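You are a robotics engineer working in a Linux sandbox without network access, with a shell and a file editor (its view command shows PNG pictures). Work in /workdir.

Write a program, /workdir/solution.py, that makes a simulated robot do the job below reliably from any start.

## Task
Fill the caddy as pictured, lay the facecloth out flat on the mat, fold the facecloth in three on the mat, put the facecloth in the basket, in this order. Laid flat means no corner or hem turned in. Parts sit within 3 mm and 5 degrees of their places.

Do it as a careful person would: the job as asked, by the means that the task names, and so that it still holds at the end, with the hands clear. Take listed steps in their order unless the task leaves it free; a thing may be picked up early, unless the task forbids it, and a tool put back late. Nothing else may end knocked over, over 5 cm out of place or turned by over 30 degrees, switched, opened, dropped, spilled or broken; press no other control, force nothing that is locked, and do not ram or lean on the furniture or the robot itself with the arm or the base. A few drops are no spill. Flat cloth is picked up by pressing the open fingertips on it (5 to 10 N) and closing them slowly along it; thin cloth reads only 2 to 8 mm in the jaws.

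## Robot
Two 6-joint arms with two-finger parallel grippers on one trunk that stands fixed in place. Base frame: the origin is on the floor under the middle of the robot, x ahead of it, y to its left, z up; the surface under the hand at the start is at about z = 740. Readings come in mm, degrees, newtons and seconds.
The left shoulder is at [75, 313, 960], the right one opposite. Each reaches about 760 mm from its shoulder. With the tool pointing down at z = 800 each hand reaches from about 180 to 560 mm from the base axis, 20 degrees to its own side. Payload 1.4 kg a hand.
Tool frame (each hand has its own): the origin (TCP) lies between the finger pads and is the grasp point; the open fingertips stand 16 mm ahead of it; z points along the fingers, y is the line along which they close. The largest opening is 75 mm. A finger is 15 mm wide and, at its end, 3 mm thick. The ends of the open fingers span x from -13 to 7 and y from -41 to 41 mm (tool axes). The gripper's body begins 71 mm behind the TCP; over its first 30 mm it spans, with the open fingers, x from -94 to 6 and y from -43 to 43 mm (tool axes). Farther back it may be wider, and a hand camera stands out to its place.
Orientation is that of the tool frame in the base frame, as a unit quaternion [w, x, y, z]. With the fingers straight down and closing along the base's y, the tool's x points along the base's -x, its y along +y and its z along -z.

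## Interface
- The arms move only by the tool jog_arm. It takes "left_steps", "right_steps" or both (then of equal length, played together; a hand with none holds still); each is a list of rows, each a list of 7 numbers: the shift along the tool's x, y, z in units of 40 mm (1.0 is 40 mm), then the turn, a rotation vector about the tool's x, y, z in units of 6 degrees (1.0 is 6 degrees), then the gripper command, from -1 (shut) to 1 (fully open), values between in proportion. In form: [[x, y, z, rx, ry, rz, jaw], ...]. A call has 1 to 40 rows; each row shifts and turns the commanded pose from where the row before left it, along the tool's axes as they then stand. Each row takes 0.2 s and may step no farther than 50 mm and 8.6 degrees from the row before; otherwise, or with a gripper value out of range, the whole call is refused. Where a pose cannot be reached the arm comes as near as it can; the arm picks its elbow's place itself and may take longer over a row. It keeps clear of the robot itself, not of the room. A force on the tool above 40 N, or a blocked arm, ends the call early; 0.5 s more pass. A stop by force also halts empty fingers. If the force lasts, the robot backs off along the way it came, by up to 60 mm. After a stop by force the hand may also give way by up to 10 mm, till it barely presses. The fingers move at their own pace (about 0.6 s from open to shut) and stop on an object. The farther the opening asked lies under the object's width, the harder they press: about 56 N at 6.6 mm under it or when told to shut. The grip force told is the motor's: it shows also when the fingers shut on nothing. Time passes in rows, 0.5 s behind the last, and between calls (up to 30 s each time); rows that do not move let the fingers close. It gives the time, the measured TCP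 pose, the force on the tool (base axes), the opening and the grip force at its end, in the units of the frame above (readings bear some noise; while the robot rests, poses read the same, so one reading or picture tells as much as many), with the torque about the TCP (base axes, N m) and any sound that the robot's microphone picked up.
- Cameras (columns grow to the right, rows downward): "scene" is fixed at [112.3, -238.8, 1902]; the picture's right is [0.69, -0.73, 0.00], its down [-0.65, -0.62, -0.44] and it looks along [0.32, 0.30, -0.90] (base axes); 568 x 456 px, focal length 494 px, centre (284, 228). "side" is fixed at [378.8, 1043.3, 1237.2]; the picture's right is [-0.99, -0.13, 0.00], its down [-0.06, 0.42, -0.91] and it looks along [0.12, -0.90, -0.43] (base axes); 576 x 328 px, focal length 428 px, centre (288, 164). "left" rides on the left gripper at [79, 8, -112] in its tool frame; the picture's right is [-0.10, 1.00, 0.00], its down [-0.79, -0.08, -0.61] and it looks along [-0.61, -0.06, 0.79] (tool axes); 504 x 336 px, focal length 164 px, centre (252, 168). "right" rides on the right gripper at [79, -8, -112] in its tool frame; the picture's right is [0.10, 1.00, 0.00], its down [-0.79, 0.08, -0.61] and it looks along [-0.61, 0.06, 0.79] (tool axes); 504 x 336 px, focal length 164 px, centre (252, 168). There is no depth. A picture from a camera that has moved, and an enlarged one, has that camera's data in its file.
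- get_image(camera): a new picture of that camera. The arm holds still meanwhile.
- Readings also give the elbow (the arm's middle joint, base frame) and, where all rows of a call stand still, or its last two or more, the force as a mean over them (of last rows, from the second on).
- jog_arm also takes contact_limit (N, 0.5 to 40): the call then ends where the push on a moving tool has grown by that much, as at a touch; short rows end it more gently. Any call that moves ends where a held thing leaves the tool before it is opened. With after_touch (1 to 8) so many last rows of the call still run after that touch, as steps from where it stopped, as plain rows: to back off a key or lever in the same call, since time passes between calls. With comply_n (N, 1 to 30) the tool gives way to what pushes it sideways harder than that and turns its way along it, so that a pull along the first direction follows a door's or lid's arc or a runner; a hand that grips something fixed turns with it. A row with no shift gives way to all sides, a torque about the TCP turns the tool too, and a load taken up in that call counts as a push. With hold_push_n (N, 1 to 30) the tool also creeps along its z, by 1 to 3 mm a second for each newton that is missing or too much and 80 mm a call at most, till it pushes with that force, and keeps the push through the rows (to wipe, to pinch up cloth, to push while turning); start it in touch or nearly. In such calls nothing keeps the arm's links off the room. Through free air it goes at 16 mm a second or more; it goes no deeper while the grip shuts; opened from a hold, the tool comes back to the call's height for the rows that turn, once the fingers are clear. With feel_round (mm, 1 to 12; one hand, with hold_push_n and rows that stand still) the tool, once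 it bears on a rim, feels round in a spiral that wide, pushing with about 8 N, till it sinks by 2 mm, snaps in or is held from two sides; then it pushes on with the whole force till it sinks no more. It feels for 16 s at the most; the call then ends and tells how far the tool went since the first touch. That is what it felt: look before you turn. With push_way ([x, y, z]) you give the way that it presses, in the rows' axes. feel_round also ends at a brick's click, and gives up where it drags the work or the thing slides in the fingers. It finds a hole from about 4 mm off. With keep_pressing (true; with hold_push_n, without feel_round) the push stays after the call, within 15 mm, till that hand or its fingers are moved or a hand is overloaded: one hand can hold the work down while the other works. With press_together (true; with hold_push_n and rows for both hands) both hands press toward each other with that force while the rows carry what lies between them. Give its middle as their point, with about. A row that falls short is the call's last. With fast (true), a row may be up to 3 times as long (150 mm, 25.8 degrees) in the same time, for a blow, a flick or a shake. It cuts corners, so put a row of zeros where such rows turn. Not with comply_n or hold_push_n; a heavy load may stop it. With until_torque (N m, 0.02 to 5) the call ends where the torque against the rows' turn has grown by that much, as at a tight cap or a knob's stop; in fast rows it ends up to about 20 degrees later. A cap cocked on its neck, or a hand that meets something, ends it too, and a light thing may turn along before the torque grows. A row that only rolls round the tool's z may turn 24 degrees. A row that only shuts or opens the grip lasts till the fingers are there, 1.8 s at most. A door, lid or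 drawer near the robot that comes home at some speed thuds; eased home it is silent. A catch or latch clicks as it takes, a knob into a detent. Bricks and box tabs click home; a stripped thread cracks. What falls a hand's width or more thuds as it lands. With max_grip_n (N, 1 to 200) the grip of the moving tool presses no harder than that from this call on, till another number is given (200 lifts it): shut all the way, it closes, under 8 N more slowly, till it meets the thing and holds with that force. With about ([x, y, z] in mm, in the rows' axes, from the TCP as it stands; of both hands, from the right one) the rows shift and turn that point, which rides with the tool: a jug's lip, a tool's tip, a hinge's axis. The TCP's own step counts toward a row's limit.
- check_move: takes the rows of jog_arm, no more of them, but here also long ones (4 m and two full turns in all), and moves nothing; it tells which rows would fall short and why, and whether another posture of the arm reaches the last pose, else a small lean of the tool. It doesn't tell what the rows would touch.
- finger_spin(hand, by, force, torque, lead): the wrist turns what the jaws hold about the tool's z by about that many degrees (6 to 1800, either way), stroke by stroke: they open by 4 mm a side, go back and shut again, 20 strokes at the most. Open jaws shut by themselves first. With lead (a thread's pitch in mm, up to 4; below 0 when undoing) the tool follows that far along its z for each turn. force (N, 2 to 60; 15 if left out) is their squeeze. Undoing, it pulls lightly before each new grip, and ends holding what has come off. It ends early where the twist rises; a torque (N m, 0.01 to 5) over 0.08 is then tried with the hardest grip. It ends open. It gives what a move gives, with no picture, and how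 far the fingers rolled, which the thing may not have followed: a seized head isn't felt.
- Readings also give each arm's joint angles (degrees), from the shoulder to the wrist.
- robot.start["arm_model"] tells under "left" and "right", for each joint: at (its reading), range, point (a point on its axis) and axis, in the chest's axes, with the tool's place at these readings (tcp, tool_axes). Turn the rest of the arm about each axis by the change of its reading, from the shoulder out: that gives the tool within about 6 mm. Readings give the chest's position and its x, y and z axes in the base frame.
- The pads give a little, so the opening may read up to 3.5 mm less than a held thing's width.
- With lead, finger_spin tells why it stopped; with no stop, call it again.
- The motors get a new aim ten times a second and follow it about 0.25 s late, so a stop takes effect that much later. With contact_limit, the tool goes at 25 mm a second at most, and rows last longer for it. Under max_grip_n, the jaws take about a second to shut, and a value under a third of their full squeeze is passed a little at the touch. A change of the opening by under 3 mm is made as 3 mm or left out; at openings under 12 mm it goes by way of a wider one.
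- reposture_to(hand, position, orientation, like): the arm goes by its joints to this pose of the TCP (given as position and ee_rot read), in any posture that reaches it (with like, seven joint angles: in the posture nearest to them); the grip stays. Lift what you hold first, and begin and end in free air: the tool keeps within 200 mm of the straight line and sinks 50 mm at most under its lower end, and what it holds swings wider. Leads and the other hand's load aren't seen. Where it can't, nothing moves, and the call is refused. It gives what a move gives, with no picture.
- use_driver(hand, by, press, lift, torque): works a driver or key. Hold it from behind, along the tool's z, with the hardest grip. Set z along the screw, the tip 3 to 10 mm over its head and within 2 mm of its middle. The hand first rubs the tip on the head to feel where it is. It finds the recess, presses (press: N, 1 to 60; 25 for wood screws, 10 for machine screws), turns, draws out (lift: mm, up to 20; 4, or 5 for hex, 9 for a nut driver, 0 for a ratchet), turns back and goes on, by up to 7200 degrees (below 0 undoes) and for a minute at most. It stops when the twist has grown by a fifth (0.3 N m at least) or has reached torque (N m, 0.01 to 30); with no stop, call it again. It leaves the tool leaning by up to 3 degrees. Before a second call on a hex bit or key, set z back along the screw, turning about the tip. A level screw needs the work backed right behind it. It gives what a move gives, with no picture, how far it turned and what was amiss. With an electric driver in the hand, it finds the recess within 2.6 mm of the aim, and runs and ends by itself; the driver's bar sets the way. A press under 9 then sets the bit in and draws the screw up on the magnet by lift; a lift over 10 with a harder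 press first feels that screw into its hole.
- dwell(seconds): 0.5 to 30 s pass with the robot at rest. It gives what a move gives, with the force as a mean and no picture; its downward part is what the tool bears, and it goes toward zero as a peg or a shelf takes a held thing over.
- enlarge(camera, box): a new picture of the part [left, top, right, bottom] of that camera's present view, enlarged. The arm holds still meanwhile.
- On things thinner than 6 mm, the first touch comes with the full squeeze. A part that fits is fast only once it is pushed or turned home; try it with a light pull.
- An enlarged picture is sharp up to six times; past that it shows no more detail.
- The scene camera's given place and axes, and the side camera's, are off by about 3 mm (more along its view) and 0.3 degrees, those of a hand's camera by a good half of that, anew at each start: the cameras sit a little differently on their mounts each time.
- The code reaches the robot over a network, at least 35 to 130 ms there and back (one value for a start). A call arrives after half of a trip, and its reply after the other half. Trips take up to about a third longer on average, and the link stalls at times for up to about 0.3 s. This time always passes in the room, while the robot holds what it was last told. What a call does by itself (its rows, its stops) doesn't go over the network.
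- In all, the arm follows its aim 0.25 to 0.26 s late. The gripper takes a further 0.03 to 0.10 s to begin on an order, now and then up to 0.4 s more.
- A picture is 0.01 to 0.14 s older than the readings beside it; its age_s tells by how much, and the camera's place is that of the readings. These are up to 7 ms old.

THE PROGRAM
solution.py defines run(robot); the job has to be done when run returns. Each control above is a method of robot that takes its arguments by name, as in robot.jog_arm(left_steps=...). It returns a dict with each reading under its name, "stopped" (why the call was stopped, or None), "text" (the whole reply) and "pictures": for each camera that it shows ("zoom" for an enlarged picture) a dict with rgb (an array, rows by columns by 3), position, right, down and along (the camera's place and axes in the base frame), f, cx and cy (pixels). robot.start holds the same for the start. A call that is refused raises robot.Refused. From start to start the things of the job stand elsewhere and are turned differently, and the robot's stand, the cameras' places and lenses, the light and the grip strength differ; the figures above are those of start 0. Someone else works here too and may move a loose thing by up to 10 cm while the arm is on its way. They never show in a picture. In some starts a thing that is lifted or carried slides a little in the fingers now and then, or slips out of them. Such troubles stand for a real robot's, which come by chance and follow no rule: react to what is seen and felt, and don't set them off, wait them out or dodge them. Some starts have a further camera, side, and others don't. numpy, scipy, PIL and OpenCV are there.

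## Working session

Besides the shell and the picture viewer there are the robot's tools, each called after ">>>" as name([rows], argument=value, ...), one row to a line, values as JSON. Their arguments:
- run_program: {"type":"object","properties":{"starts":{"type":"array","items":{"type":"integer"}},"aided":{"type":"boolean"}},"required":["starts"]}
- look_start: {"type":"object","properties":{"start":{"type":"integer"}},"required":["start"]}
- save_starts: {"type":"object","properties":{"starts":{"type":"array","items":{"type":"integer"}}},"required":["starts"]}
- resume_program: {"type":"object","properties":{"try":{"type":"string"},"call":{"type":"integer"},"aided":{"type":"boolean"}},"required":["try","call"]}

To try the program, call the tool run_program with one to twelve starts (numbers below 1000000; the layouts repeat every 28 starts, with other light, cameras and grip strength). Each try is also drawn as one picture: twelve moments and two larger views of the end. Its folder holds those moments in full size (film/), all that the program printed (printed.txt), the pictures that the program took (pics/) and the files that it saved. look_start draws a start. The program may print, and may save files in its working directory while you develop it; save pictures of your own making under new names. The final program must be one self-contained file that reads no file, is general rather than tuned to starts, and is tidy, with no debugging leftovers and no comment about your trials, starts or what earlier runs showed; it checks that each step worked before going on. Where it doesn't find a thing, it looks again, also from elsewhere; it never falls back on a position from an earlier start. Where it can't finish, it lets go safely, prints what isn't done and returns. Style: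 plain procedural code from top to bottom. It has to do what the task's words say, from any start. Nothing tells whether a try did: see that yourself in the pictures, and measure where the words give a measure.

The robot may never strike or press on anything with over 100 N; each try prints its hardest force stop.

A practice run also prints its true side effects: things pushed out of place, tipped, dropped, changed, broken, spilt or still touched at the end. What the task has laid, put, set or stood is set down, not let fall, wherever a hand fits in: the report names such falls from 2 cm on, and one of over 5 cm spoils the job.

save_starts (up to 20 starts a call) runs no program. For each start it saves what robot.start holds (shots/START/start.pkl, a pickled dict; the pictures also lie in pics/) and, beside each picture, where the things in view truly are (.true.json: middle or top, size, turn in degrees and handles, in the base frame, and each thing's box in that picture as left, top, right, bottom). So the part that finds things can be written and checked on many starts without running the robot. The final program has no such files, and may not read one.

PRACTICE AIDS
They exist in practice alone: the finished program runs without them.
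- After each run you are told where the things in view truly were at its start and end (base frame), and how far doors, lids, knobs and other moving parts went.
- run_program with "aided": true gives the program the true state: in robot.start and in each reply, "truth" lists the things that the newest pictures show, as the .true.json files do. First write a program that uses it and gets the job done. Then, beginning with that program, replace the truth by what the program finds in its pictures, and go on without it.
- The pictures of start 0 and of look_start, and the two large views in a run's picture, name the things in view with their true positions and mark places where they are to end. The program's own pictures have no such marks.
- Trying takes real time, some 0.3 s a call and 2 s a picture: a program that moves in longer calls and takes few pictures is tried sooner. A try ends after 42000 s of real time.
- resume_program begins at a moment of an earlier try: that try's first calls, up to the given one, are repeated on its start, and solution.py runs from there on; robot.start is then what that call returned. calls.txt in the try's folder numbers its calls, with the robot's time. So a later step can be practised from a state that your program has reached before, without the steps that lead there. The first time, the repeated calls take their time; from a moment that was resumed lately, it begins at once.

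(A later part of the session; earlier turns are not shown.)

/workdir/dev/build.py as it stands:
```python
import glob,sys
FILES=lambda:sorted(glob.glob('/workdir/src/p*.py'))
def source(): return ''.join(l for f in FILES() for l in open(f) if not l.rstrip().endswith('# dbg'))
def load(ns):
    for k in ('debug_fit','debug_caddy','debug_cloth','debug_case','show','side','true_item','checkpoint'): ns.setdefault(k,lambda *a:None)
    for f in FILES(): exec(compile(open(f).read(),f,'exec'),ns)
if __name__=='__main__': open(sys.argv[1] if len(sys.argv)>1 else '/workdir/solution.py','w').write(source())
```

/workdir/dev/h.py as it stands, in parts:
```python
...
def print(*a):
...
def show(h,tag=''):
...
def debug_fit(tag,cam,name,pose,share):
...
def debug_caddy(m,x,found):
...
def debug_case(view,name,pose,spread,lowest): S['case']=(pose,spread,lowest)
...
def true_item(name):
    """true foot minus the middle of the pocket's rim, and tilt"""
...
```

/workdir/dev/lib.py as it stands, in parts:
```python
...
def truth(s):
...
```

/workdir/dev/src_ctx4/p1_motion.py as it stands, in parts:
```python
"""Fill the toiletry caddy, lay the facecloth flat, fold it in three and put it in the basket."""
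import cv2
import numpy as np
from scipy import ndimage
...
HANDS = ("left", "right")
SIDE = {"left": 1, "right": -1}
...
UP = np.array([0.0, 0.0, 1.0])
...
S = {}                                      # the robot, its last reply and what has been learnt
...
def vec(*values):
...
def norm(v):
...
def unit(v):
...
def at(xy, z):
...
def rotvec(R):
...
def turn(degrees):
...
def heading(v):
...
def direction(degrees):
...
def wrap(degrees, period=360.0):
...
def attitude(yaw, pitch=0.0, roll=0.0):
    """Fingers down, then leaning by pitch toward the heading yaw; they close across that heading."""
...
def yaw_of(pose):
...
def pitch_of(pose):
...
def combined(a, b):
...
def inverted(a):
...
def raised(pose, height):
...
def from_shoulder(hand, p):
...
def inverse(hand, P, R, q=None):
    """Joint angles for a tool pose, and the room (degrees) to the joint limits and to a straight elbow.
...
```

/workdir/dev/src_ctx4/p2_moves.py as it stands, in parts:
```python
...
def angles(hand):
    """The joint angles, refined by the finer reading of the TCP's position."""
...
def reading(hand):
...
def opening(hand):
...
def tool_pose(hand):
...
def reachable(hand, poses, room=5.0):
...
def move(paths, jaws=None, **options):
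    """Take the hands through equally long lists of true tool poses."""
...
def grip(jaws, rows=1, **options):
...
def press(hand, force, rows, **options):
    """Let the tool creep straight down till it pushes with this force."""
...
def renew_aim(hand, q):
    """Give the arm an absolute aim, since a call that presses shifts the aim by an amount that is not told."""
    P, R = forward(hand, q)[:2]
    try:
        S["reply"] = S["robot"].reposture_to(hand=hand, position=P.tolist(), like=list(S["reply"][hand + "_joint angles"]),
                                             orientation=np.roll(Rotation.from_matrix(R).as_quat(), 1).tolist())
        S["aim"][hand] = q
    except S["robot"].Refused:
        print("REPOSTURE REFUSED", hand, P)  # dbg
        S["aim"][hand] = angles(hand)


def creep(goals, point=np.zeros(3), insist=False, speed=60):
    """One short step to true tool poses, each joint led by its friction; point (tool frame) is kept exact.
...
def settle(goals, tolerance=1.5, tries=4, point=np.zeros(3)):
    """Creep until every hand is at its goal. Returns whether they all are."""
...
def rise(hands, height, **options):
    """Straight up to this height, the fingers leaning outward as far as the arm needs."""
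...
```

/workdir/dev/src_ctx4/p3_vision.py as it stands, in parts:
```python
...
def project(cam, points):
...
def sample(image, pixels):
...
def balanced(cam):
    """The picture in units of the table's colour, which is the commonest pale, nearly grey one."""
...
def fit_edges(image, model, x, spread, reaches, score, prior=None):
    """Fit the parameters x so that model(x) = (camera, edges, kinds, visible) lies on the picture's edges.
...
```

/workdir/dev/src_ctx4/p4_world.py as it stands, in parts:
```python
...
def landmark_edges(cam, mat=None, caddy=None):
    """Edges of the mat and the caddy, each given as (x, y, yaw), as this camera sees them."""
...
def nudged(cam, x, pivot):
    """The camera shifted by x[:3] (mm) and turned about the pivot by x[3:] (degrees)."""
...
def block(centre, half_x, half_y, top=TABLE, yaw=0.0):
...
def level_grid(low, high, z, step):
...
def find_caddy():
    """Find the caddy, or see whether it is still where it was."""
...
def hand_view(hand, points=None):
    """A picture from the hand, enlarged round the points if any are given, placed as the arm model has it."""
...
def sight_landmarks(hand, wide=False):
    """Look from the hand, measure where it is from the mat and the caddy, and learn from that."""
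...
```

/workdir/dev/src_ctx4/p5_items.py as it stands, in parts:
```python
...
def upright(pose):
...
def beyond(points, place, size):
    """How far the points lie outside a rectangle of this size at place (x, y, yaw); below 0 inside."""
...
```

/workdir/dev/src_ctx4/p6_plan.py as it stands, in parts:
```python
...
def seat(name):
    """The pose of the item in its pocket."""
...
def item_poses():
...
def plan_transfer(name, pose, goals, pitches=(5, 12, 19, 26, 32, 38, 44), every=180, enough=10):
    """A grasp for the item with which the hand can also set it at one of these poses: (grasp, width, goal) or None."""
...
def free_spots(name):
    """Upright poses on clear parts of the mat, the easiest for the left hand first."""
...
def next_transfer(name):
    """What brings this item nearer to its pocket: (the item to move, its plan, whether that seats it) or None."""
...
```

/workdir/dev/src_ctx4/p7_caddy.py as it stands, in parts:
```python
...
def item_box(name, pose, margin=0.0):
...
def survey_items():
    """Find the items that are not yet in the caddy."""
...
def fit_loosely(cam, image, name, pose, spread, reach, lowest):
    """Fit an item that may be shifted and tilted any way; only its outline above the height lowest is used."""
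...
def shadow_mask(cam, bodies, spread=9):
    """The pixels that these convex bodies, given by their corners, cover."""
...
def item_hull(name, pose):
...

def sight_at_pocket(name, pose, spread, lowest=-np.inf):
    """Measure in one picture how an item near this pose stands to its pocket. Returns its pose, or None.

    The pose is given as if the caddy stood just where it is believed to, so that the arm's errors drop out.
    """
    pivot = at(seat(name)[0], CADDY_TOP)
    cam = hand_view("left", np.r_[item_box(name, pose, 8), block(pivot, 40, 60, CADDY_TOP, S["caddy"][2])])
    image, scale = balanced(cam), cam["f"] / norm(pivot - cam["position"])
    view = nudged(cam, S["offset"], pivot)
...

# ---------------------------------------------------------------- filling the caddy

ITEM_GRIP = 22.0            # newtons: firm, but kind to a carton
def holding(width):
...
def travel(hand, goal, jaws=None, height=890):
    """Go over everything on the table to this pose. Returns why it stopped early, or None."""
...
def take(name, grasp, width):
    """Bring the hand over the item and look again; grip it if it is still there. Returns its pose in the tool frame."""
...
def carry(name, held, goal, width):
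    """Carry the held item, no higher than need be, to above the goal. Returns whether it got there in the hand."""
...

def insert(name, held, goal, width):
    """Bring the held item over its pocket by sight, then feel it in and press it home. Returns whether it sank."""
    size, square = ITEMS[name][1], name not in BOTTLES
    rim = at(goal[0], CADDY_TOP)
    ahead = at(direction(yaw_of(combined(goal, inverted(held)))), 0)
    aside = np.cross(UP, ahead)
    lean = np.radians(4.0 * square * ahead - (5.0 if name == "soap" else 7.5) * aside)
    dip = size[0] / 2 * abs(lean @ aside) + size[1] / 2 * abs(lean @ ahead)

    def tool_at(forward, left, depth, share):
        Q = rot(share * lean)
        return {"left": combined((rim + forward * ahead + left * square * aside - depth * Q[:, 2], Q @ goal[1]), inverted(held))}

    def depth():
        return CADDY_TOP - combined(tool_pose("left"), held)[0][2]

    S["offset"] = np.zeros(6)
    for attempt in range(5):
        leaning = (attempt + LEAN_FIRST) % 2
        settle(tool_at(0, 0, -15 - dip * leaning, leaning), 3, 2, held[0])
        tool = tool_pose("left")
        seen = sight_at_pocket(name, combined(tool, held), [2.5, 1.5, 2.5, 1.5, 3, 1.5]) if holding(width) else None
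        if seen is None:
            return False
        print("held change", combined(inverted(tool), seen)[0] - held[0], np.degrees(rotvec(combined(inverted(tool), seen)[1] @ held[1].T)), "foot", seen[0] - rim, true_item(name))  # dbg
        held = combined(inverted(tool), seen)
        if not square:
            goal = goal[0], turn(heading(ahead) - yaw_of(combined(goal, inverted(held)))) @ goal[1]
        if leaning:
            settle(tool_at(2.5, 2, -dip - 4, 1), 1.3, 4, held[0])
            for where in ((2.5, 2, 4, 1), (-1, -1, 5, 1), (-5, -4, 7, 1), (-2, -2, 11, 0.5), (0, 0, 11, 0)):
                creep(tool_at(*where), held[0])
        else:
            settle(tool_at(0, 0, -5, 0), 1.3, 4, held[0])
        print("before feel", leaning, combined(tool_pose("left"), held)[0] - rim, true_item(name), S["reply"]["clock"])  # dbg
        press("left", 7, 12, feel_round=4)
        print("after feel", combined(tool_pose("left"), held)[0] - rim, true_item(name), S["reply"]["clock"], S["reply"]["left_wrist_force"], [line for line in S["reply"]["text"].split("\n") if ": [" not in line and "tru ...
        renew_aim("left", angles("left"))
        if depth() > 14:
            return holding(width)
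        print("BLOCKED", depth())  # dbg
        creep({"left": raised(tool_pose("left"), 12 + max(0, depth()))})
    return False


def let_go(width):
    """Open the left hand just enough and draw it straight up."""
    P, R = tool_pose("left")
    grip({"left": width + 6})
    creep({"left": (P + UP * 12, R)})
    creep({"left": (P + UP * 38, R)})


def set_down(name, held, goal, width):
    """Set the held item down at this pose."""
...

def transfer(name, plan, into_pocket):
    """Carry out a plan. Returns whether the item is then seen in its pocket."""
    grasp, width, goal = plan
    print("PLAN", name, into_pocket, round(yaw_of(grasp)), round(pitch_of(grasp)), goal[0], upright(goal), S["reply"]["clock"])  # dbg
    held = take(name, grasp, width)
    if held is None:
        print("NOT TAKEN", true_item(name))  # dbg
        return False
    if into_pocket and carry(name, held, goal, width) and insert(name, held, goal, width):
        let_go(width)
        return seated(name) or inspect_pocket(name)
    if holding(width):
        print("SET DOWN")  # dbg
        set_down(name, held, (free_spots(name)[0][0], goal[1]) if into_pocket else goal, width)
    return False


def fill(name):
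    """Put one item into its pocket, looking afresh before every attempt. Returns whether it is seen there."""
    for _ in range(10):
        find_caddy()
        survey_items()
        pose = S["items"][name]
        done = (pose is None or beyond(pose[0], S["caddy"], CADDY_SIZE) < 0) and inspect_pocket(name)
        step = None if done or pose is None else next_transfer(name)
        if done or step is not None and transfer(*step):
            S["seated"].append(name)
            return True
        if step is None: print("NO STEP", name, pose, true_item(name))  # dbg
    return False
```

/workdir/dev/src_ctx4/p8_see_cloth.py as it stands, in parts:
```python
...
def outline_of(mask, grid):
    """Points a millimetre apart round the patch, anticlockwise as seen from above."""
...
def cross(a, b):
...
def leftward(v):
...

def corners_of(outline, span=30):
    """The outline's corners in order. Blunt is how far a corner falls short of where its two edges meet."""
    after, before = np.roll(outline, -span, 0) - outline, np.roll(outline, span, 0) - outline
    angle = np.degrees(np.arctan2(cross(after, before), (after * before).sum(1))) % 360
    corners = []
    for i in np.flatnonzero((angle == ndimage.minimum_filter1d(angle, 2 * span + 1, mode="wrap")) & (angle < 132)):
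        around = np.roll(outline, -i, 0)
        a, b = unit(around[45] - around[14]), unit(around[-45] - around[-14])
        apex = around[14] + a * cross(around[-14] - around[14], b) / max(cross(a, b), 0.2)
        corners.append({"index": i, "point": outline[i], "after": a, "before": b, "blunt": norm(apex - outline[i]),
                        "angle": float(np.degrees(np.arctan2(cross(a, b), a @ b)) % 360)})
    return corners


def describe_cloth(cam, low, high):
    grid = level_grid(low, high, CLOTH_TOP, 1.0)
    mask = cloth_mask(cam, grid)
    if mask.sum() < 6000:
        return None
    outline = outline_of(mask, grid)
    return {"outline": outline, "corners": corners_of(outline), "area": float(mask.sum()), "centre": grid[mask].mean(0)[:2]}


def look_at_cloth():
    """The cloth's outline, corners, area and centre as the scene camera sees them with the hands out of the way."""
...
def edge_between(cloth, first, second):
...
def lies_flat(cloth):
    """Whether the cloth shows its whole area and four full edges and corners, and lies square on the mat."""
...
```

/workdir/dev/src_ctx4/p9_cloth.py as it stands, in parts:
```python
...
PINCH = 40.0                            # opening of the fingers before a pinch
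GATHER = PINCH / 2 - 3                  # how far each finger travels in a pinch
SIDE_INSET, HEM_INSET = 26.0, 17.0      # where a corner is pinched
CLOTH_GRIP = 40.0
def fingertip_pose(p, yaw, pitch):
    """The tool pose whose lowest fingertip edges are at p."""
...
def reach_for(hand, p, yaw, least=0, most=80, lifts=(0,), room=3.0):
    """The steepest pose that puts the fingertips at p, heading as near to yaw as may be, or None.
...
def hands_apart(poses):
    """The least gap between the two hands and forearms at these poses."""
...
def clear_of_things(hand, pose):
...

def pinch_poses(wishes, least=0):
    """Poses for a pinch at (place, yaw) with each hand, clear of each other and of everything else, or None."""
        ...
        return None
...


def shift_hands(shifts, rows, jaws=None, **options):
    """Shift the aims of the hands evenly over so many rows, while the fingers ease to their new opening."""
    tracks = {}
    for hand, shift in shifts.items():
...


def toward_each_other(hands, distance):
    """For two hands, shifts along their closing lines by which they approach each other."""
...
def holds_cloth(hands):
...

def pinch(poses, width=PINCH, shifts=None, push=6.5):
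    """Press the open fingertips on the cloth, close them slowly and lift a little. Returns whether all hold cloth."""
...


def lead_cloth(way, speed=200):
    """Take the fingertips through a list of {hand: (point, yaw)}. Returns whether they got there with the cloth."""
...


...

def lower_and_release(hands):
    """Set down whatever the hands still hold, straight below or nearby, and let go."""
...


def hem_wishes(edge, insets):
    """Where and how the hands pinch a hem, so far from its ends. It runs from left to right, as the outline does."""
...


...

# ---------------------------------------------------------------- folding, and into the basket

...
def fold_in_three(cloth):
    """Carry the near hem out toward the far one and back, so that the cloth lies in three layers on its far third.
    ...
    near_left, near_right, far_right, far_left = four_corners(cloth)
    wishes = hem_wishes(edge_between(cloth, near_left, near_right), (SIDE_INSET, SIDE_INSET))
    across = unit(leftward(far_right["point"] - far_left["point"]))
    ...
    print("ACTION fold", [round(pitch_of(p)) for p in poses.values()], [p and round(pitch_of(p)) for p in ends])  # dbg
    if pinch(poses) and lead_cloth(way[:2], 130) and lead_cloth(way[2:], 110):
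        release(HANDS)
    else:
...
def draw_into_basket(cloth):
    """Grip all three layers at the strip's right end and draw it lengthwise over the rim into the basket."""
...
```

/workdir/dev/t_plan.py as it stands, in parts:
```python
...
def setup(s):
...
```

View /workdir/v/a.png

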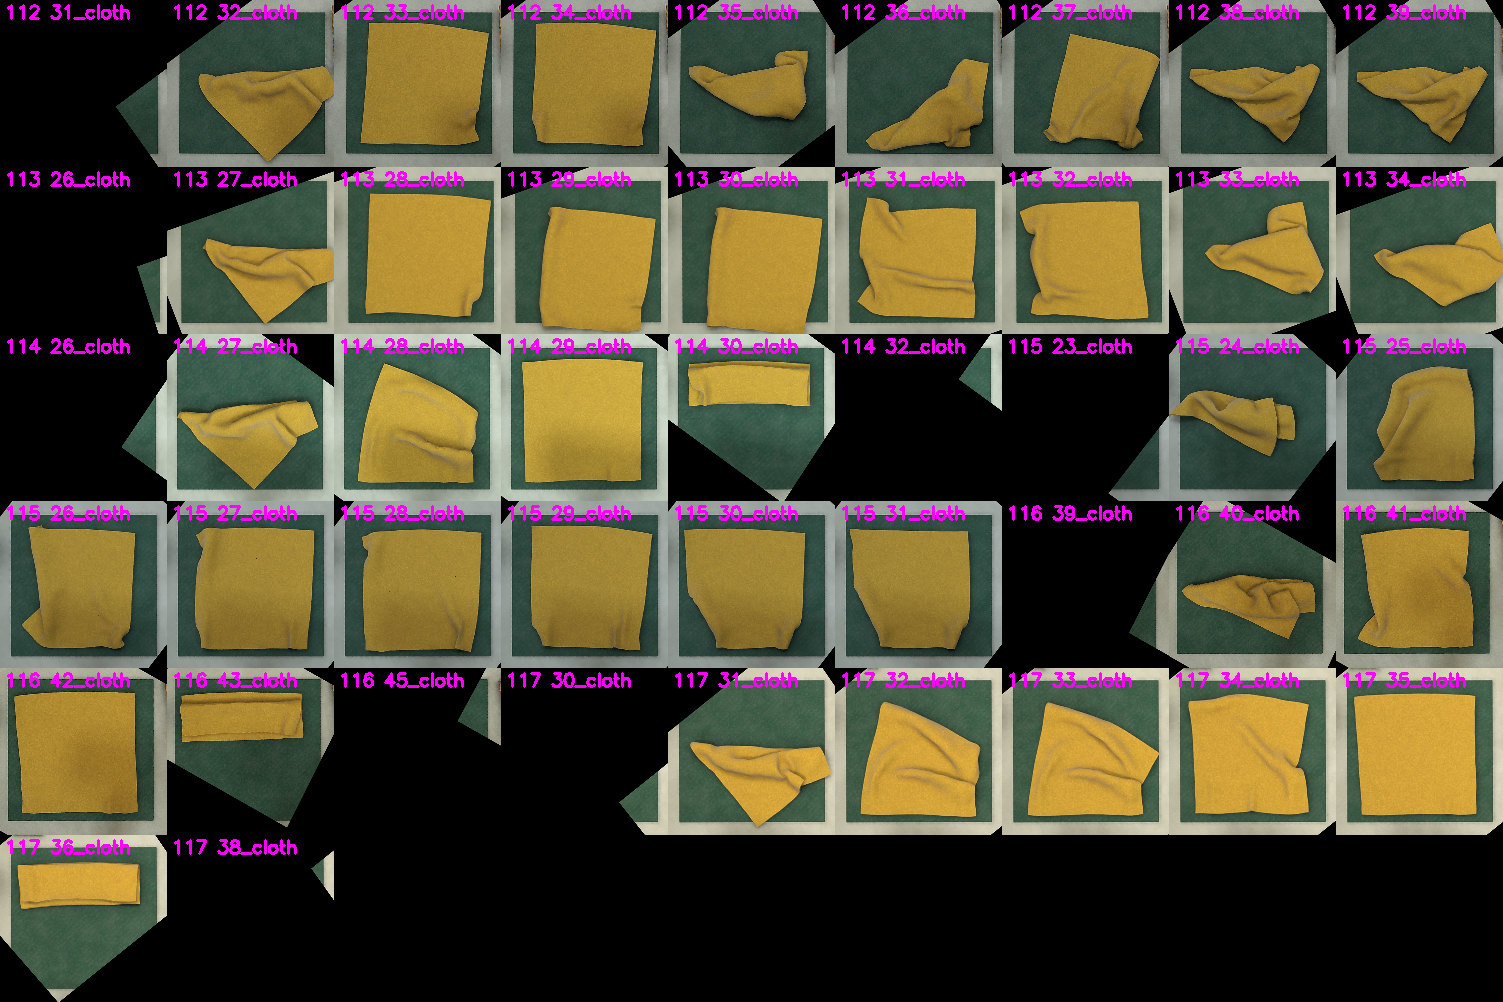

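```bash
cd /workdir && cat dev/t_reach.py dev/t_cloth.py dev/t_side.py && sed -n 1,20p dev/t_plan.py && python3 - <<'EOF'
import sys; sys.path.insert(0,'/workdir/dev')
from lib import *
print([ (truth(s)['mat_top']['top'][:2],truth(s)['mat_top'].get('yaw')) for s in range(28)])
EOF
```

```text
import sys; sys.path.insert(0,'/workdir/dev')
from t_plan import *
import t_plan; G=t_plan.__dict__
LOG=[]
def mv(paths,*a,**k):
    LOG.append('['+' '.join('/'.join(f"{pitch_of(paths[h][i]):.0f}" for h in paths) for i in range(len(list(paths.values())[0])))+']')
G.update(move=mv,pinch=lambda poses,*a:LOG.append('P'+'/'.join(f"{pitch_of(p):.0f}" for p in poses.values())) or True,holds_cloth=lambda h:True,release=lambda *a:None,lower_and_release=lambda *a:LOG.append('FAIL'),look_at_cloth=lambda:None,print=lambda *a:LOG.append(str(a[1:])) if a[0] in('UNREACHABLE',) else LOG.append(f'z{a[3]}') if a[0]=='ACTION basket' else None)
def rect(c,sx,sy):
    g=level_grid(c-200,c+200,747,1.); m=(np.abs(g[...,0]-c[0])<sx/2)&(np.abs(g[...,1]-c[1])<sy/2); o=outline_of(m,g)
    return dict(outline=o,corners=corners_of(o),area=m.sum(),centre=c)
import builtins
for s in range(28):
    setup(s); S['seated']=list(ITEMS); LOG.clear(); m=S['mat'][:2]
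    c=rect(m-[8,0],286,286); spread(*best_hem(c,0)); a=' '.join(LOG); LOG.clear()
    fold_in_three(c); draw_into_basket(rect(m+[85,0],105,292))
    builtins.print(s,m,S['basket'],'SPREADFAIL '+a if 'FAIL' in a else '',*LOG)
import sys,os; sys.path.insert(0,'/workdir/dev')
from lib import *
import build; build.load(globals())
np.set_printoptions(precision=1,suppress=True,linewidth=200)
def draw(cam,cloth,half=210,res=1.2):
    x,y=cloth['centre']; o=ortho(cam,x-half,x+half,y-half,y+half,747,res).copy()
    P=lambda p:(int((y+half-p[1])/res),int((x+half-p[0])/res))
    for p in cloth['outline'][::4]: cv2.circle(o,P(p),0,(0,0,255),-1)
    for c in cloth['corners']:
        cv2.circle(o,P(c['point']),4,(255,0,255),1); cv2.putText(o,str(int(c['angle'])),P(c['point']-(c['after']+c['before'])*14),0,0.45,(255,255,255),1)
    return o
def world(s):
    t=truth(s%28); S['mat']=np.r_[t['mat_top']['top'][:2],0]; S['basket']=np.r_[t['basket_top']['top'][:2],t['basket_top']['yaw']+90]; S['caddy']=S['mat']+[80,300,0]
if __name__=='__main__':
    ims=[];lab=[]
    for f in sorted(sum((glob.glob(p) for p in sys.argv[2:]),[])):
        s=int(f.split('start')[1].split('/')[0].split('_')[0]); world(s); c=pickle.load(open(f,'rb')); c=c.get('z_cloth',c.get('cam',c))
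        cl=describe_cloth(c,S['mat'][:2]-[280,750],S['mat'][:2]+[225,400])
        if cl is None: continue
        k=cl['corners']; print(s,os.path.basename(f),int(cl['area']),round(cl['area']/CLOTH**2,2),[len(edge_between(cl,a,b)) for a,b in zip(k,k[1:]+k[:1])])
        ims.append(draw(c,cl)); lab.append(f'{s} '+os.path.basename(f)[1:-4])
    sheet(ims,int(sys.argv[1]),'/workdir/v/a.png',lab)
import sys; sys.path.insert(0,'/workdir/dev')
from t_plan import *
import collections
mats=collections.Counter()
for s in range(28):
    setup(s); mats[tuple(S['mat'][:2])]+=1
print(dict(mats))
setup(0); print(S['arm']['left']['range'].tolist())
seen=set()
for s in range(28):
    setup(s); S['seated']=list(ITEMS); m=S['mat'][:2]
    if tuple(m) in seen: continue
    seen.add(tuple(m)); out=[]
    for facing in (90,-90,60,-60):
        u=direction(facing); c=m-[10,0]
        res=[]
        for hand in HANDS:
            p=c-120*u+SIDE[hand]*118*leftward(u); ok=[]
            for tw in (0,15,30,45,60,75,90):
                yaw=facing-np.sign(facing)*tw
                for pitch in range(0,46,3):
                    pose=fingertip_pose(at(p,746),yaw,pitch)
                    if reachable(hand,[pose,raised(pose,50)],3) and clear_of_things(hand,pose): ok.append((tw,pitch,pose)); break
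            res.append(ok)
        pairs=[(a[0]+b[0]+0.8*(a[1]+b[1]),a[:2],b[:2]) for a in res[0] for b in res[1] if hands_apart({'left':a[2],'right':b[2]})>40]
        out.append(f"{facing}:{min(pairs)[1:] if pairs else [[o[:2] for o in r[:1]] for r in res]}")
    print(m,*out)
import sys; sys.path.insert(0,'/workdir/dev')
from lib import *
import build,time; build.load(globals())
np.set_printoptions(precision=0,suppress=True,linewidth=200)
TN={'shampoo':'orange shampoo bottle','lotion':'white lotion bottle','soap':'pink soap pack','dental kit':'blue dental kit'}
class R_: pass
def setup(s):
    r=R_(); r.start=load(s); begin(r); T=truth(s); m=T['mat_top']['top']; S['mat']=vec(m[0],m[1],0); S['caddy']=S['mat']+[80,300,0]
    S['items']={n:(at(T[TN[n]]['centre'],TABLE),turn(T[TN[n]]['yaw']+90)) for n in ITEMS}
    S['basket']=np.r_[T['basket_top']['top'][:2],T['basket_top']['yaw']+90]
def solve_item(n):
    out=''
    for k in range(5):
        t=next_transfer(n)
        if t is None: return out+'NONE'
        m,p,direct=t; pose=S['items'][m]
        if direct: return out+f"y{yaw_of(p[0]):.0f}>{yaw_of(combined(p[2],combined(inverted(pose),p[0]))):.0f} p{pitch_of(p[0]):.0f}"
        out+=('' if m==n else '*')+('A' if upright(pose) else 'U' if upright(p[2]) else 'T'); S['items'][m]=p[2]
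    return out+'LOOP'
if __name__=='__main__':
[([470.0, 60.0], -90.0), ([570.0, -40.0], -90.0), ([470.0, -40.0], -90.0), ([470.0, -40.0], -90.0), ([420.0, 10.0], -90.0), ([570.0, -40.0], -90.0), ([470.0, 10.0], -90.0), ([520.0, 60.0], -90.0), ([470.0, 10.0], -90.0), ([470.0, 110.0], -90.0), ([520.0, 10.0], -90.0), ([520.0, 60.0], -90.0), ([470.0, 110.0], -90.0), ([520.0, 10.0], -90.0), ([470.0, -40.0], -90.0), ([470.0, 10.0], -90.0), ([470.0, 10.0], -90.0), ([470.0, 110.0], -90.0), ([470.0, 10.0], -90.0), ([570.0, 10.0], -90.0), ([520.0, 60.0], -90.0), ([570.0, -40.0], -90.0), ([520.0, -40.0], -90.0), ([470.0, 10.0], -90.0), ([570.0, 10.0], -90.0), ([520.0, 110.0], -90.0), ([470.0, -40.0], -90.0), ([470.0, 110.0], -90.0)]
```

```bash
cd /workdir && cp -r src dev/src_ctx5 && python3 - <<'EOF'
import re
p='src/p7_caddy.py'; s=open(p).read()

old=s[s.index('def sight_at_pocket('):s.index('# ---------------------------------------------------------------- filling the caddy')]
new='''def sight_at_pocket(name, guesses, spread, lowest=-np.inf):
    """Measure in one picture how an item near one of these poses stands to its pocket. Returns its pose, or None.

    The pose is given as if the caddy stood just where it is believed to, so that the arm's errors drop out.
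    """
    pivot = at(seat(name)[0], CADDY_TOP)
    cam = hand_view("left", np.r_[item_box(name, guesses[0], 8), block(pivot, 40, 60, CADDY_TOP, S["caddy"][2])])
    image, scale = balanced(cam), cam["f"] / norm(pivot - cam["position"])
    view = nudged(cam, S["offset"], pivot)
    debug_case(view, name, guesses[0], spread, lowest)  # dbg
    fits = [(*fit_loosely(view, image, name, guess, np.array(spread) * slack, 4 * slack, lowest), doubt)
            for guess in guesses for slack, doubt in ((1, 0), (2, 0.05), (4, 0.12))]
    pose, share, _ = max(fits, key=lambda fit: fit[1] - fit[2])
    print("  fits", [round(f[1], 2) for f in fits])  # dbg
    debug_fit("held", view, name, pose, share)  # dbg
    others = [hull for other, p in item_poses().items() if other != name for hull in item_hull(other, p)]
    mask = shadow_mask(view, item_hull(name, pose) + others)

    def model(x):
        shifted, edges, kinds, visible = landmark_edges(nudged(view, x, pivot), caddy=S["caddy"])
        return shifted, edges, kinds, visible & (sample(mask, project(shifted, edges[None, :, 0]))[0] < 0.5)

    fits = [fit_edges(image, model, np.zeros(6), [4, 4, 3, 0.4, 0.4, 1.5], np.geomspace(r * scale, 2.5, 6), landmark_score)
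            for r in (3, 9)]
    x, _, found, _ = max(fits, key=lambda fit: fit[2].sum())
    debug_caddy(model(x), x, found)  # dbg
    if share < 0.25:
        return None
    x *= found.sum() >= max(15, 0.25 * len(found))
    S["offset"] = S["offset"] + x
    Q = rot(np.radians(x[3:]))
    return pivot + x[:3] + Q @ (pose[0] - pivot), Q @ pose[1]


def pocket_state(name):
    """What the left hand's camera shows of the item at its pocket: "seated", "askew" or "absent"."""
    foot, R = seat(name)
    wedged = [(foot + 12 * UP - way * 7 * R[:, 0], R @ rot([0, way * 0.44, 0])) for way in (-1, 1) if name not in BOTTLES]
    seen = sight_at_pocket(name, [(foot, R)] + wedged, [1.5, 1.5, 2, 2, 2, 2], CADDY_TOP + 2)
    print("seated", name, None if seen is None else (seen[0] - seat(name)[0], np.degrees(rotvec(seen[1]))), true_item(name))  # dbg
    if seen is None:
        return "absent"
    off = seen[0] - foot
    return "seated" if norm(off[:2]) < 4.5 and -9 < off[2] < 4 and seen[1][2, 2] > 0.99 else "askew"


def inspect_pocket(name):
    """Go and look at the item's pocket."""
    views = [(seat(name)[0] + UP * 100, attitude(S["caddy"][2], pitch)) for pitch in range(10, 50, 5)]
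    travel("left", next((view for view in views if reachable("left", [view])), views[-1]), {"left": 60})
    sight_landmarks("left")
    S["offset"] = np.zeros(6)
    return pocket_state(name)


'''
s=s.replace(old,new)

old=s[s.index('def insert('):s.index('def let_go(')]
new='''def insert(name, held, goal, width):
    """Put the held item into its pocket. Returns whether it went all the way down.

    It is brought over the pocket by sight, leaning so that one corner dips in, and is then
    swept against the pocket's walls and righted.
    """
    size, square = ITEMS[name][1], name not in BOTTLES
    rim = at(goal[0], CADDY_TOP)
    ahead = at(direction(yaw_of(combined(goal, inverted(held)))), 0)
    aside = np.cross(UP, ahead)
    lean = np.radians(7.0 * square * ahead - (5.0 if name == "soap" else 7.5) * aside)
    dip = size[0] / 2 * abs(lean @ aside) + size[1] / 2 * abs(lean @ ahead)

    def tool_at(forward, left, deep, share):
        Q = rot(share * lean)
        return combined((rim + forward * ahead + left * aside - deep * Q[:, 2], Q @ goal[1]), inverted(held))

    def depth():
        return CADDY_TOP - combined(tool_pose("left"), held)[0][2]

    S["offset"] = np.zeros(6)
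    move({"left": [tool_at(0, 0, -17 - dip, 1)]}, speed=100)
    for forward, left, across in ((3.5, 3, 0), (5, 4.5, 2), (2.5, 2, -2), (6, 3, 3), (3.5, 5.5, -3)):
        left, sweep = (left, -4.5) if square else (across, -across)
        settle({"left": tool_at(0, 0, -15 - dip, 1)}, 3, 2, held[0])
        tool = tool_pose("left")
        seen = sight_at_pocket(name, [combined(tool, held)], [2.5, 1.5, 1.3, 1.5, 3, 1.5]) if holding(width) else None
        if seen is None:
            return False
        print("held change", combined(inverted(tool), seen)[0] - held[0], np.degrees(rotvec(combined(inverted(tool), seen)[1] @ held[1].T)), "foot", seen[0] - rim, true_item(name))  # dbg
        held = combined(inverted(tool), seen)
        if not square:
            goal = goal[0], turn(heading(ahead) - yaw_of(combined(goal, inverted(held)))) @ goal[1]
        settle({"left": tool_at(forward, left, -dip - 4, 1)}, 1.3, 4, held[0])
        for where in ((forward, left, 6, 1), (-1, -1 * square, 8, 1), (-5, sweep, 10, 1), (-2, sweep / 2, 13, 0.5), (0, 0, 14, 0)):
            creep({"left": tool_at(*where)}, held[0])
        print("swept", name, combined(tool_pose("left"), held)[0] - rim, true_item(name), S["reply"]["clock"])  # dbg
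        if depth() > 8:
            for deep in (19, 25):
                creep({"left": tool_at(0, 0, deep, 0)}, held[0], insist=True)
            print("sunk", combined(tool_pose("left"), held)[0] - rim, true_item(name), S["reply"]["left_wrist_force"])  # dbg
            if depth() < 18:
                press("left", 7, 12, feel_round=3)
                renew_aim("left", angles("left"))
                print("after feel", combined(tool_pose("left"), held)[0] - rim, true_item(name), S["reply"]["clock"], S["reply"]["left_wrist_force"])  # dbg
            if depth() > 15:
                return holding(width)
        print("BLOCKED", depth())  # dbg
        creep({"left": raised(tool_pose("left"), 12 + max(0, depth()))})
    return False


'''
s=s.replace(old,new)

old=s[s.index('def transfer('):]
new='''def transfer(name, plan, into_pocket):
    """Carry out a plan. Returns whether the item is then seen in its pocket."""
    grasp, width, goal = plan
    print("PLAN", name, into_pocket, round(yaw_of(grasp)), round(pitch_of(grasp)), goal[0], upright(goal), S["reply"]["clock"])  # dbg
    held = take(name, grasp, width)
    if held is None:
        print("NOT TAKEN", true_item(name))  # dbg
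        return False
    if into_pocket and carry(name, held, goal, width) and insert(name, held, goal, width):
        let_go(width)
        return pocket_state(name) == "seated" or inspect_pocket(name) == "seated"
    if holding(width):
        print("SET DOWN")  # dbg
        set_down(name, held, (free_spots(name)[0][0], goal[1]) if into_pocket else goal, width)
    return False


def take_out(name):
    """Lift an item that sticks askew in its pocket out again and stand it on the mat."""
    spot = free_spots(name)[0]
    plan = plan_transfer(name, spot, [seat(name)], enough=2.4)
    print("TAKE OUT", name, plan is not None)  # dbg
    if plan is not None:
        grasp, width, goal = plan
        held = combined(inverted(grasp), spot)
        grasp = combined(goal, inverted(held))
        travel("left", raised(grasp, 62), {"left": width + 10})
        for height in (62, 30, 3):
            settle({"left": raised(grasp, height)}, 1.8, 3)
        grip({"left": 0}, max_grip_n=ITEM_GRIP)
        if holding(width):
            set_down(name, held, spot, width)
        else:
            let_go(width)


def fill(name):
    """Put one item into its pocket, looking afresh before every attempt. Returns whether it is seen there."""
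    for _ in range(12):
        find_caddy()
        survey_items()
        pose = S["items"][name]
        state = inspect_pocket(name) if pose is None or beyond(pose[0], S["caddy"], CADDY_SIZE) < 0 else "absent"
        if state == "askew":
            take_out(name)
        step = next_transfer(name) if state == "absent" and pose is not None else None
        if state == "seated" or step is not None and transfer(*step):
            S["seated"].append(name)
            return True
        if step is None: print("NO STEP", name, state, pose, true_item(name))  # dbg
    return False
'''
s=s.replace(old,new)
open(p,'w').write(s)

p='src/p8_see_cloth.py'; s=open(p).read()
old=s[s.index('def corners_of('):s.index('def describe_cloth(')]
new='''def corners_of(outline, span=30):
    """The outline's corners in order.

    Blunt is how far a corner falls short of where its two edges meet; its flaw runs from 0,
    for a square corner with straight edges, to 1.3 for a fold or a bunched tip.
    """
    after, before = np.roll(outline, -span, 0) - outline, np.roll(outline, span, 0) - outline
    angle = np.degrees(np.arctan2(cross(after, before), (after * before).sum(1))) % 360
    corners = []
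    for i in np.flatnonzero((angle == ndimage.minimum_filter1d(angle, 2 * span + 1, mode="wrap")) & (angle < 132)):
        around = np.roll(outline, -i, 0) - outline[i]
        a, b = unit(around[45] - around[14]), unit(around[-45] - around[-14])
        blunt = norm(around[14] + a * cross(around[-14] - around[14], b) / max(cross(a, b), 0.2))
        inward = heading(unit(around[70]) + unit(around[-70]))
        stray = np.abs([cross(around[:80], direction(inward - 45)), cross(around[-80:], direction(inward + 45))]).max()
        corners.append({"index": i, "point": outline[i], "inward": unit(a + b), "blunt": blunt,
                        "angle": float(np.degrees(np.arctan2(cross(a, b), a @ b)) % 360),
                        "flaw": float(np.clip((stray - 4) / 12 + blunt / 25, 0, 1.3))})
    return corners


'''
s=s.replace(old,new)
open(p,'w').write(s)
EOF
```

```text
(no output)
```

```bash
cd /workdir && python3 - <<'EOF'
p='src/p7_caddy.py'; s=open(p).read()
old=s[s.index('def take_out('):]
new='''def take_out(name):
    """Lift an item that sticks askew in its pocket out again and stand it on the mat. Returns whether it was gripped."""
    spot = free_spots(name)[0]
    plan = plan_transfer(name, spot, [seat(name)], enough=2.4)
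    print("TAKE OUT", name, plan is not None)  # dbg
    if plan is None:
        return False
    grasp, width, goal = plan
    held = combined(inverted(grasp), spot)
    grasp = combined(goal, inverted(held))
    travel("left", raised(grasp, 62), {"left": width + 10})
    for height in (62, 30, 3):
        settle({"left": raised(grasp, height)}, 1.8, 3)
    grip({"left": 0}, max_grip_n=ITEM_GRIP)
    if not holding(width):
        let_go(width)
        return False
    set_down(name, held, spot, width)
    return True


def fill(name):
    """Put one item into its pocket, looking afresh before every attempt. Returns whether it is seen there."""
    for _ in range(12):
        find_caddy()
        survey_items()
        pose = S["items"][name]
        state = inspect_pocket(name) if pose is None or beyond(pose[0], S["caddy"], CADDY_SIZE) < 0 else "absent"
        if state == "askew" and take_out(name):
            continue
        step = None if state == "seated" or pose is None else next_transfer(name)
        if state == "seated" or step is not None and transfer(*step):
            S["seated"].append(name)
            return True
        if step is None: print("NO STEP", name, state, pose, true_item(name))  # dbg
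    return False
'''
s=s.replace(old,new); open(p,'w').write(s)

p='src/p9_cloth.py'; s=open(p).read()
old=s[s.index('def pinch_poses('):s.index('def shift_hands(')]
new='''def pinch_choices(hand, p, yaw, least):
    """Poses for a pinch at p, each with a cost for its lean and for its twist from the heading yaw."""
    swivel = wrap(yaw - heading(from_shoulder(hand, p)))
    for twist in (0, 10, 20, 35):
        for pitch in range(least, 44, 3):
            pose = fingertip_pose(at(p, CLOTH_TOP - 1), yaw - np.sign(swivel) * twist, pitch)
            if reachable(hand, [pose, raised(pose, 50)], 3) and clear_of_things(hand, pose):
                yield twist + 0.8 * pitch, pose
                break


def pinch_poses(wishes, least=0):
    """Poses for a pinch at (place, yaw) with each hand, clear of each other and of everything else, or None."""
    choices = product(*(pinch_choices(hand, p, yaw, int(least)) for hand, (p, yaw) in wishes.items()))
    for choice in sorted(choices, key=lambda choice: sum(cost for cost, _ in choice)):
        poses = {hand: pose for hand, (_, pose) in zip(wishes, choice)}
        if len(poses) == 1 or hands_apart(poses) > 40:
            return poses
    return None


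'''
s=s.replace(old,new)

old=s[s.index('def pinch(poses'):s.index('def lead_cloth(')]
new='''def bear_down(hands, push):
    """Let the fingertips sink till they press with this force, and keep them pressing."""
    for hand in hands:
        press(hand, push, 9)
        P, R = forward(hand, S["aim"][hand])[:2]
        S["aim"][hand] = inverse(hand, at(P, reading(hand)[0][2] - 8), R, S["aim"][hand])[0]


def lift_off(hands):
    shift_hands({hand: UP * 30 for hand in hands}, 2)
    for hand in hands:
        renew_aim(hand, S["aim"][hand])


def pinch(poses, width=PINCH, shifts=None, push=6.5):
    """Press the open fingertips on the cloth, close them slowly and lift a little. Returns whether all hold cloth."""
    rise(poses, 880)
    over = {hand: reach_for(hand, at(pose[0], 880), yaw_of(pose), room=1) or raised(pose, 50) for hand, pose in poses.items()}
    if (move({hand: [over[hand], raised(pose, 50)] for hand, pose in poses.items()}, {hand: width for hand in poses}, straight=False)
            or move({hand: [raised(pose, 14)] for hand, pose in poses.items()}, speed=120)):
        return False
    settle({hand: raised(pose, 8) for hand, pose in poses.items()}, 3, 1)
    bear_down(poses, push)
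    shift_hands(shifts or toward_each_other(poses, 0.8 * GATHER), int(width / 5), {hand: 0 for hand in poses}, max_grip_n=CLOTH_GRIP)
    grip({hand: 0 for hand in poses})
    for hand in poses: show(hand, "shut")  # dbg
    lift_off(poses)
    print("pinched", [opening(hand) for hand in poses])  # dbg
    return holds_cloth(poses)


def poses_along(way):
    """Tool poses that take the fingertips through a list of {hand: (point, yaw)}, or None."""
    paths = {hand: [reach_for(hand, *wishes[hand], room=1.5) for wishes in way] for hand in way[0]}
    return None if any(pose is None for path in paths.values() for pose in path) else paths


'''
s=s.replace(old,new)

old=s[s.index('def lead_cloth('):s.index('def lower_and_release(')]
new='''def lead_cloth(way, speed=200, still=0):
    """Take the fingertips along this way. Returns whether they got there with the cloth."""
    paths = poses_along(way)
    if paths is None:
        print("UNREACHABLE", way)  # dbg
        return False
    stopped = move(paths, speed=speed, still=still)
    if stopped or not holds_cloth(paths): print("LOST CLOTH", stopped, [opening(h) for h in paths])  # dbg
    return not stopped and holds_cloth(paths)


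def release(hands, width=PINCH):
    shift_hands(toward_each_other(hands, -GATHER - 4), 6, {hand: width for hand in hands})
    rise(hands, 850, speed=150)


def stroke_out(push):
    """Let go with both hands while they press and move apart, which smooths out what the fingers had gathered."""
    bear_down(HANDS, push)
    shift_hands(toward_each_other(HANDS, -36), 8, {hand: 60 for hand in HANDS})
    for hand in HANDS: show(hand, "stroked")  # dbg
    lift_off(HANDS)
    rise(HANDS, 850, speed=150)


'''
s=s.replace(old,new)

old=s[s.index('def hem_wishes('):s.index('# ---------------------------------------------------------------- folding, and into')]
new='''def hem_wishes(edge, inset):
    """Where and how the hands pinch a hem, so far from its ends. It runs from left to right, as the outline does."""
    wishes = {}
    for hand, line in zip(HANDS, (edge, edge[::-1])):
        inward = SIDE[hand] * leftward(unit(line[inset + 25] - line[inset - 15]))
        wishes[hand] = line[inset] + HEM_INSET * inward, heading(inward)
    return wishes


# ---------------------------------------------------------------- laying the cloth flat

SLANT = 33.0                # a cloth laid this far askew offers one of its sides to the hands


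def hems_of(cloth, wanted):
    """Stretches of the outline that may be hems within reach, the most promising first.

    Each comes with the heading in which it faces and the flaws of its ends; wanted is the heading preferred.
    """
    corners, hems = cloth["corners"], []
    ends = [(corner, corners[(i + step) % len(corners)]) for i, corner in enumerate(corners) for step in (1, 2)]
    for corner in corners:
        onward, back = ({"index": corner["index"] + run, "flaw": 1.5} for run in (250, -250))
        ends += [(corner, onward), (back, corner)]
    for pair in ends:
        edge, flaws = edge_between(cloth, *pair), [end["flaw"] for end in pair]
        facing, chord = heading(leftward(edge[-1] - edge[0])), norm(edge[-1] - edge[0])
        fault = (max(0, CLOTH - 15 - len(edge)) / 45 + max(0, len(edge) - CLOTH - 15) / 15 + (len(edge) - chord) / 40
                 + abs(facing - wanted) / 120 + 2 * min(flaws) + max(flaws))
        if chord > 170 and abs(facing) < 82 and fault < 6:
            hems.append((fault, edge, facing, flaws))
    for h in sorted(hems, key=lambda hem: hem[0])[:3]: print("hem", h[1][0], len(h[1]), round(h[2]), np.round(h[3], 2).tolist(), round(h[0], 2))  # dbg
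    return [hem[1:] for hem in sorted(hems, key=lambda hem: hem[0])]


def spread(wishes, poses, half, slant):
    """Lift the cloth by a hem till it hangs free, then lay it on the mat from the far side toward the robot.

    The hands are held 2 * half apart, and the cloth comes to lie turned by slant.
    """
    centre = S["mat"][:2] + [abs(slant) / 3 - 10, -0.7 * slant]
    twist = {hand: float(np.clip(wrap(yaw_of(poses[hand]) - wishes[hand][1]), -35, 35)) for hand in HANDS}

    def pair(ahead, z, turned, twisted=0.0):
        way = direction(turned * slant)
        return {hand: (at(centre + ahead * way + SIDE[hand] * half * leftward(way), z), turned * slant + twisted * twist[hand])
                for hand in HANDS}

    far, near = min(190, 728 - centre[0]), HEM_INSET - CLOTH / 2
    for turned in (0.6, 0.3, 0.0):
        lift = [{hand: (at(wishes[hand][0], 810), yaw_of(poses[hand])) for hand in HANDS},
                pair(-40, 900, 0), pair(50, 1030, 0), pair(far, 1030, turned)]
        lay = [pair(far - 25, 995, turned), pair(far - 110, 915, 0.4 + 0.6 * turned), pair(far - 200, 830, 1, 0.5),
               pair(far - 270, 775, 1, 1), pair(near, 762, 1, 1), pair(near, MAT_TOP + 4, 1, 1)]
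        if not slant or poses_along(lift[-1:] + lay[:2]):
            break
    print("ACTION spread", round(half), slant, turned, [(round(yaw_of(p)), round(pitch_of(p)), round(twist[h])) for h, p in poses.items()])  # dbg
    if pinch(poses) and lead_cloth(lift, still=2) and lead_cloth(lay, 170):
        stroke_out(5)
        return True
    lower_and_release(HANDS)
    return False


def drag(cloth, inset):
    """Take the cloth by a corner that sticks out and draw it across the mat, so that other corners come to light."""
    x, y = S["mat"][:2]
    way = 1 if cloth["centre"][1] < y + 60 else -1
    places = [(corner["point"] + inset * corner["inward"], heading(-corner["inward"]))
              for corner in sorted(cloth["corners"], key=lambda corner: corner["angle"] - way * corner["point"][1])]
    for hand, (p, yaw) in product(HANDS[::-way], places + [(cloth["centre"], 0.0)]):
        straight = heading(from_shoulder(hand, p))
        swivel = wrap(yaw - straight)
        poses = pinch_poses({hand: (p, straight + (np.clip(swivel, -100, 100) if abs(swivel) < 135 else wrap(swivel + 180)))})
        if poses is not None:
            break
    else:
        return
    goal = vec(x - 15, y + way * 110)
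    while reach_for(hand, at(goal, 790), 60 * way, most=30) is None and way * (goal[1] - y) > -100:
        goal[1] -= way * 10
    stages = [(at(p, 795), yaw_of(poses[hand]))]
    if way * (goal[1] - p[1]) < 180:
        stages += [(at(goal, 920), 30 * way), (vec(x - 30, y - way * 150, 1060), 30 * way)]
    stages += [(at(goal - [0, 20 * way], 790), 60 * way), (at(goal, CLOTH_TOP + 3), 60 * way)]
    print("ACTION drag", hand, p, goal, len(stages), round(yaw_of(poses[hand])), round(pitch_of(poses[hand])))  # dbg
    if pinch(poses) and lead_cloth([{hand: stage} for stage in stages], 150):
        release([hand])
    else:
        lower_and_release([hand])


def lay_flat():
    """Work the cloth until it is seen to lie flat on the mat. Returns it as seen, or None.

    A hem with two good corners is laid straight. Otherwise the cloth is laid askew, and then taken
    by the side next to the better corner, since that side falls open.
    """
    slant, spreads, laid, favour = 0.0, 0, 0.0, 0.2
    for attempt in range(TRIES + 1):
        cloth = look_at_cloth()
        if cloth is None or lies_flat(cloth):
            return cloth
        if attempt == TRIES:
            return None
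        share, inset = cloth["area"] / CLOTH ** 2, SIDE_INSET + (0, -4, 3)[attempt % 3]
        hopeless = beyond(cloth["centre"], S["mat"], MAT_SIZE) > 0 or spreads >= (3 if share < 0.58 else 9)
        for edge, facing, flaws in [] if hopeless else hems_of(cloth, slant - 90 * np.sign(slant)):
            wishes = hem_wishes(edge, inset)
            poses = pinch_poses(wishes)
            if poses is not None:
                break
        else:
            drag(cloth, inset + 11)
            slant, spreads, laid = 0.0, 0, 0.0
            continue
        whole = max(flaws) < 0.45 and len(edge) > CLOTH - 22
        repeated = abs(facing) < 30 and share < laid + 0.03
        turning = 0.0 if (whole or share > 0.92) and not repeated else SLANT * np.sign(flaws[1] - flaws[0] + favour)
        length = CLOTH - 2 if whole else min(CLOTH - 2, len(edge) + 12)
        spreads += 1
        if spread(wishes, poses, length / 2 - inset - GATHER + 2, turning):
            slant, laid, favour = turning, share * (turning == 0), -favour if turning else favour


'''
s=s.replace(old,new)
s=s.replace("SIDE_INSET, HEM_INSET = 26.0, 17.0      #","SIDE_INSET, HEM_INSET = 26, 17          #")
s=s.replace("(SIDE_INSET, SIDE_INSET))","SIDE_INSET)")
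s=s.replace("""lead_cloth(way[2:], 110):
        release(HANDS)""","""lead_cloth(way[2:], 110):
        stroke_out(3.5)""")
open(p,'w').write(s)
p='src/p1_motion.py'; s=open(p).read()
s=s.replace("import cv2\n","from itertools import product\n\nimport cv2\n"); open(p,'w').write(s)
p='src/p2_moves.py'; s=open(p).read()
s=s.replace('''    except S["robot"].Refused:
        print("REPOSTURE REFUSED", hand, P)  # dbg''','''    except S["robot"].Refused:
        import sys; print("REPOSTURE REFUSED", hand, P, sys.exc_info()[1])  # dbg'''); open(p,'w').write(s)
EOF
cat > dev/t_reach.py <<'EOF'
import sys; sys.path.insert(0,'/workdir/dev')
from t_plan import *
import t_plan; G=t_plan.__dict__
LOG=[]; LAST={}
def mv(paths,*a,**k):
    n=len(list(paths.values())[0])
    LOG.append('['+' '.join('/'.join(f"{pitch_of(paths[h][i]):.0f}" for h in paths) for i in range(n))+']')
    for h in paths:
        LAST[h]=paths[h][-1]
        for i,p in enumerate(paths[h]):
            if not clear_of_things(h,p): LOG.append(f'NEAR{h[0]}{i}')
    if len(paths)==2:
        g=min(hands_apart({h:paths[h][i] for h in paths}) for i in range(n))
        if g<30: LOG.append(f'APART{g:.0f}')
def so(push):
    for h,(P,R) in LAST.items():
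        p=(P+SIDE[h]*46*R[:,1],R)
        if not clear_of_things(h,p): LOG.append('NEAROUT'+h[0])
        if not reachable(h,[p,raised(p,25)],0): LOG.append('OUTREACH'+h[0])
    LOG.append('y'+'/'.join(f"{yaw_of(p):.0f}" for p in LAST.values()))
G.update(move=mv,pinch=lambda poses,*a:LOG.append('P'+'/'.join(f"{pitch_of(p):.0f}" for p in poses.values())) or True,holds_cloth=lambda h:True,release=lambda *a:None,stroke_out=so,lower_and_release=lambda *a:LOG.append('FAIL'),look_at_cloth=lambda:None,print=lambda *a:LOG.append('UNREACH') if a[0] in('UNREACHABLE',) else LOG.append(f'z{a[3]}') if a[0]=='ACTION basket' else LOG.append(f't{a[3]} tw{a[4][0][2]}/{a[4][1][2]}') if a[0]=='ACTION spread' else None)
def rect(c,sx,sy,yaw=0):
    g=level_grid(c-250,c+250,747,1.); m=beyond(g,np.r_[c,yaw],(sx,sy))<0; o=outline_of(m,g)
    return dict(outline=o,corners=corners_of(o),area=m.sum(),centre=c)
import builtins
from multiprocessing import Pool
def one(s):
    setup(s); S['seated']=list(ITEMS); m=S['mat'][:2]; out=[f"{s} {m} basket {S['basket']-S['mat']}"]
    for have,slant in ((0,0),(0,33),(0,-33),(33,0),(-33,0),(33,33),(-33,-33),(33,-33),(-33,33)):
        LOG.clear(); c=rect(m+[abs(have)/3-10,-0.7*have],286,286,have)
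        edge,facing,fl=hems_of(c,have-90*np.sign(have))[0]; w=hem_wishes(edge,26); p=pinch_poses(w)
        if p is None: LOG.append('NOPINCH')
        else: spread(w,p,103,slant)
        l=' '.join(LOG)
        if len(sys.argv)>1 or any(k in l for k in ('NEAR','FAIL','NOP','APART','REACH')): out.append(f"   {have}>{slant} f{facing:.0f} {l}")
    LOG.clear(); fold_in_three(rect(m-[8,0],286,286)); LAST.clear(); draw_into_basket(rect(m+[85,0],105,292)); l=' '.join(LOG)
    if len(sys.argv)>1 or any(k in l for k in ('NEAR','FAIL','NOP','APART','REACH')): out.append('   fold '+l)
    return '\n'.join(out)
if __name__=='__main__':
    with Pool(os.cpu_count()) as P:
        for r in P.map(one,list(map(int,sys.argv[1:])) or range(28)): builtins.print(r)
EOF
nproc; time OMP_NUM_THREADS=1 python3 dev/t_reach.py 0 1 4 9 | cut -c1-200
```

```text
2Traceback (most recent call last):
  File "/workdir/dev/t_reach.py", line 40, in <module>
    with Pool(os.cpu_count()) as P:
              ^^
NameError: name 'os' is not defined. Did you forget to import 'os'?

real	0m0.787s
user	0m0.505s
sys	0m0.114s
```

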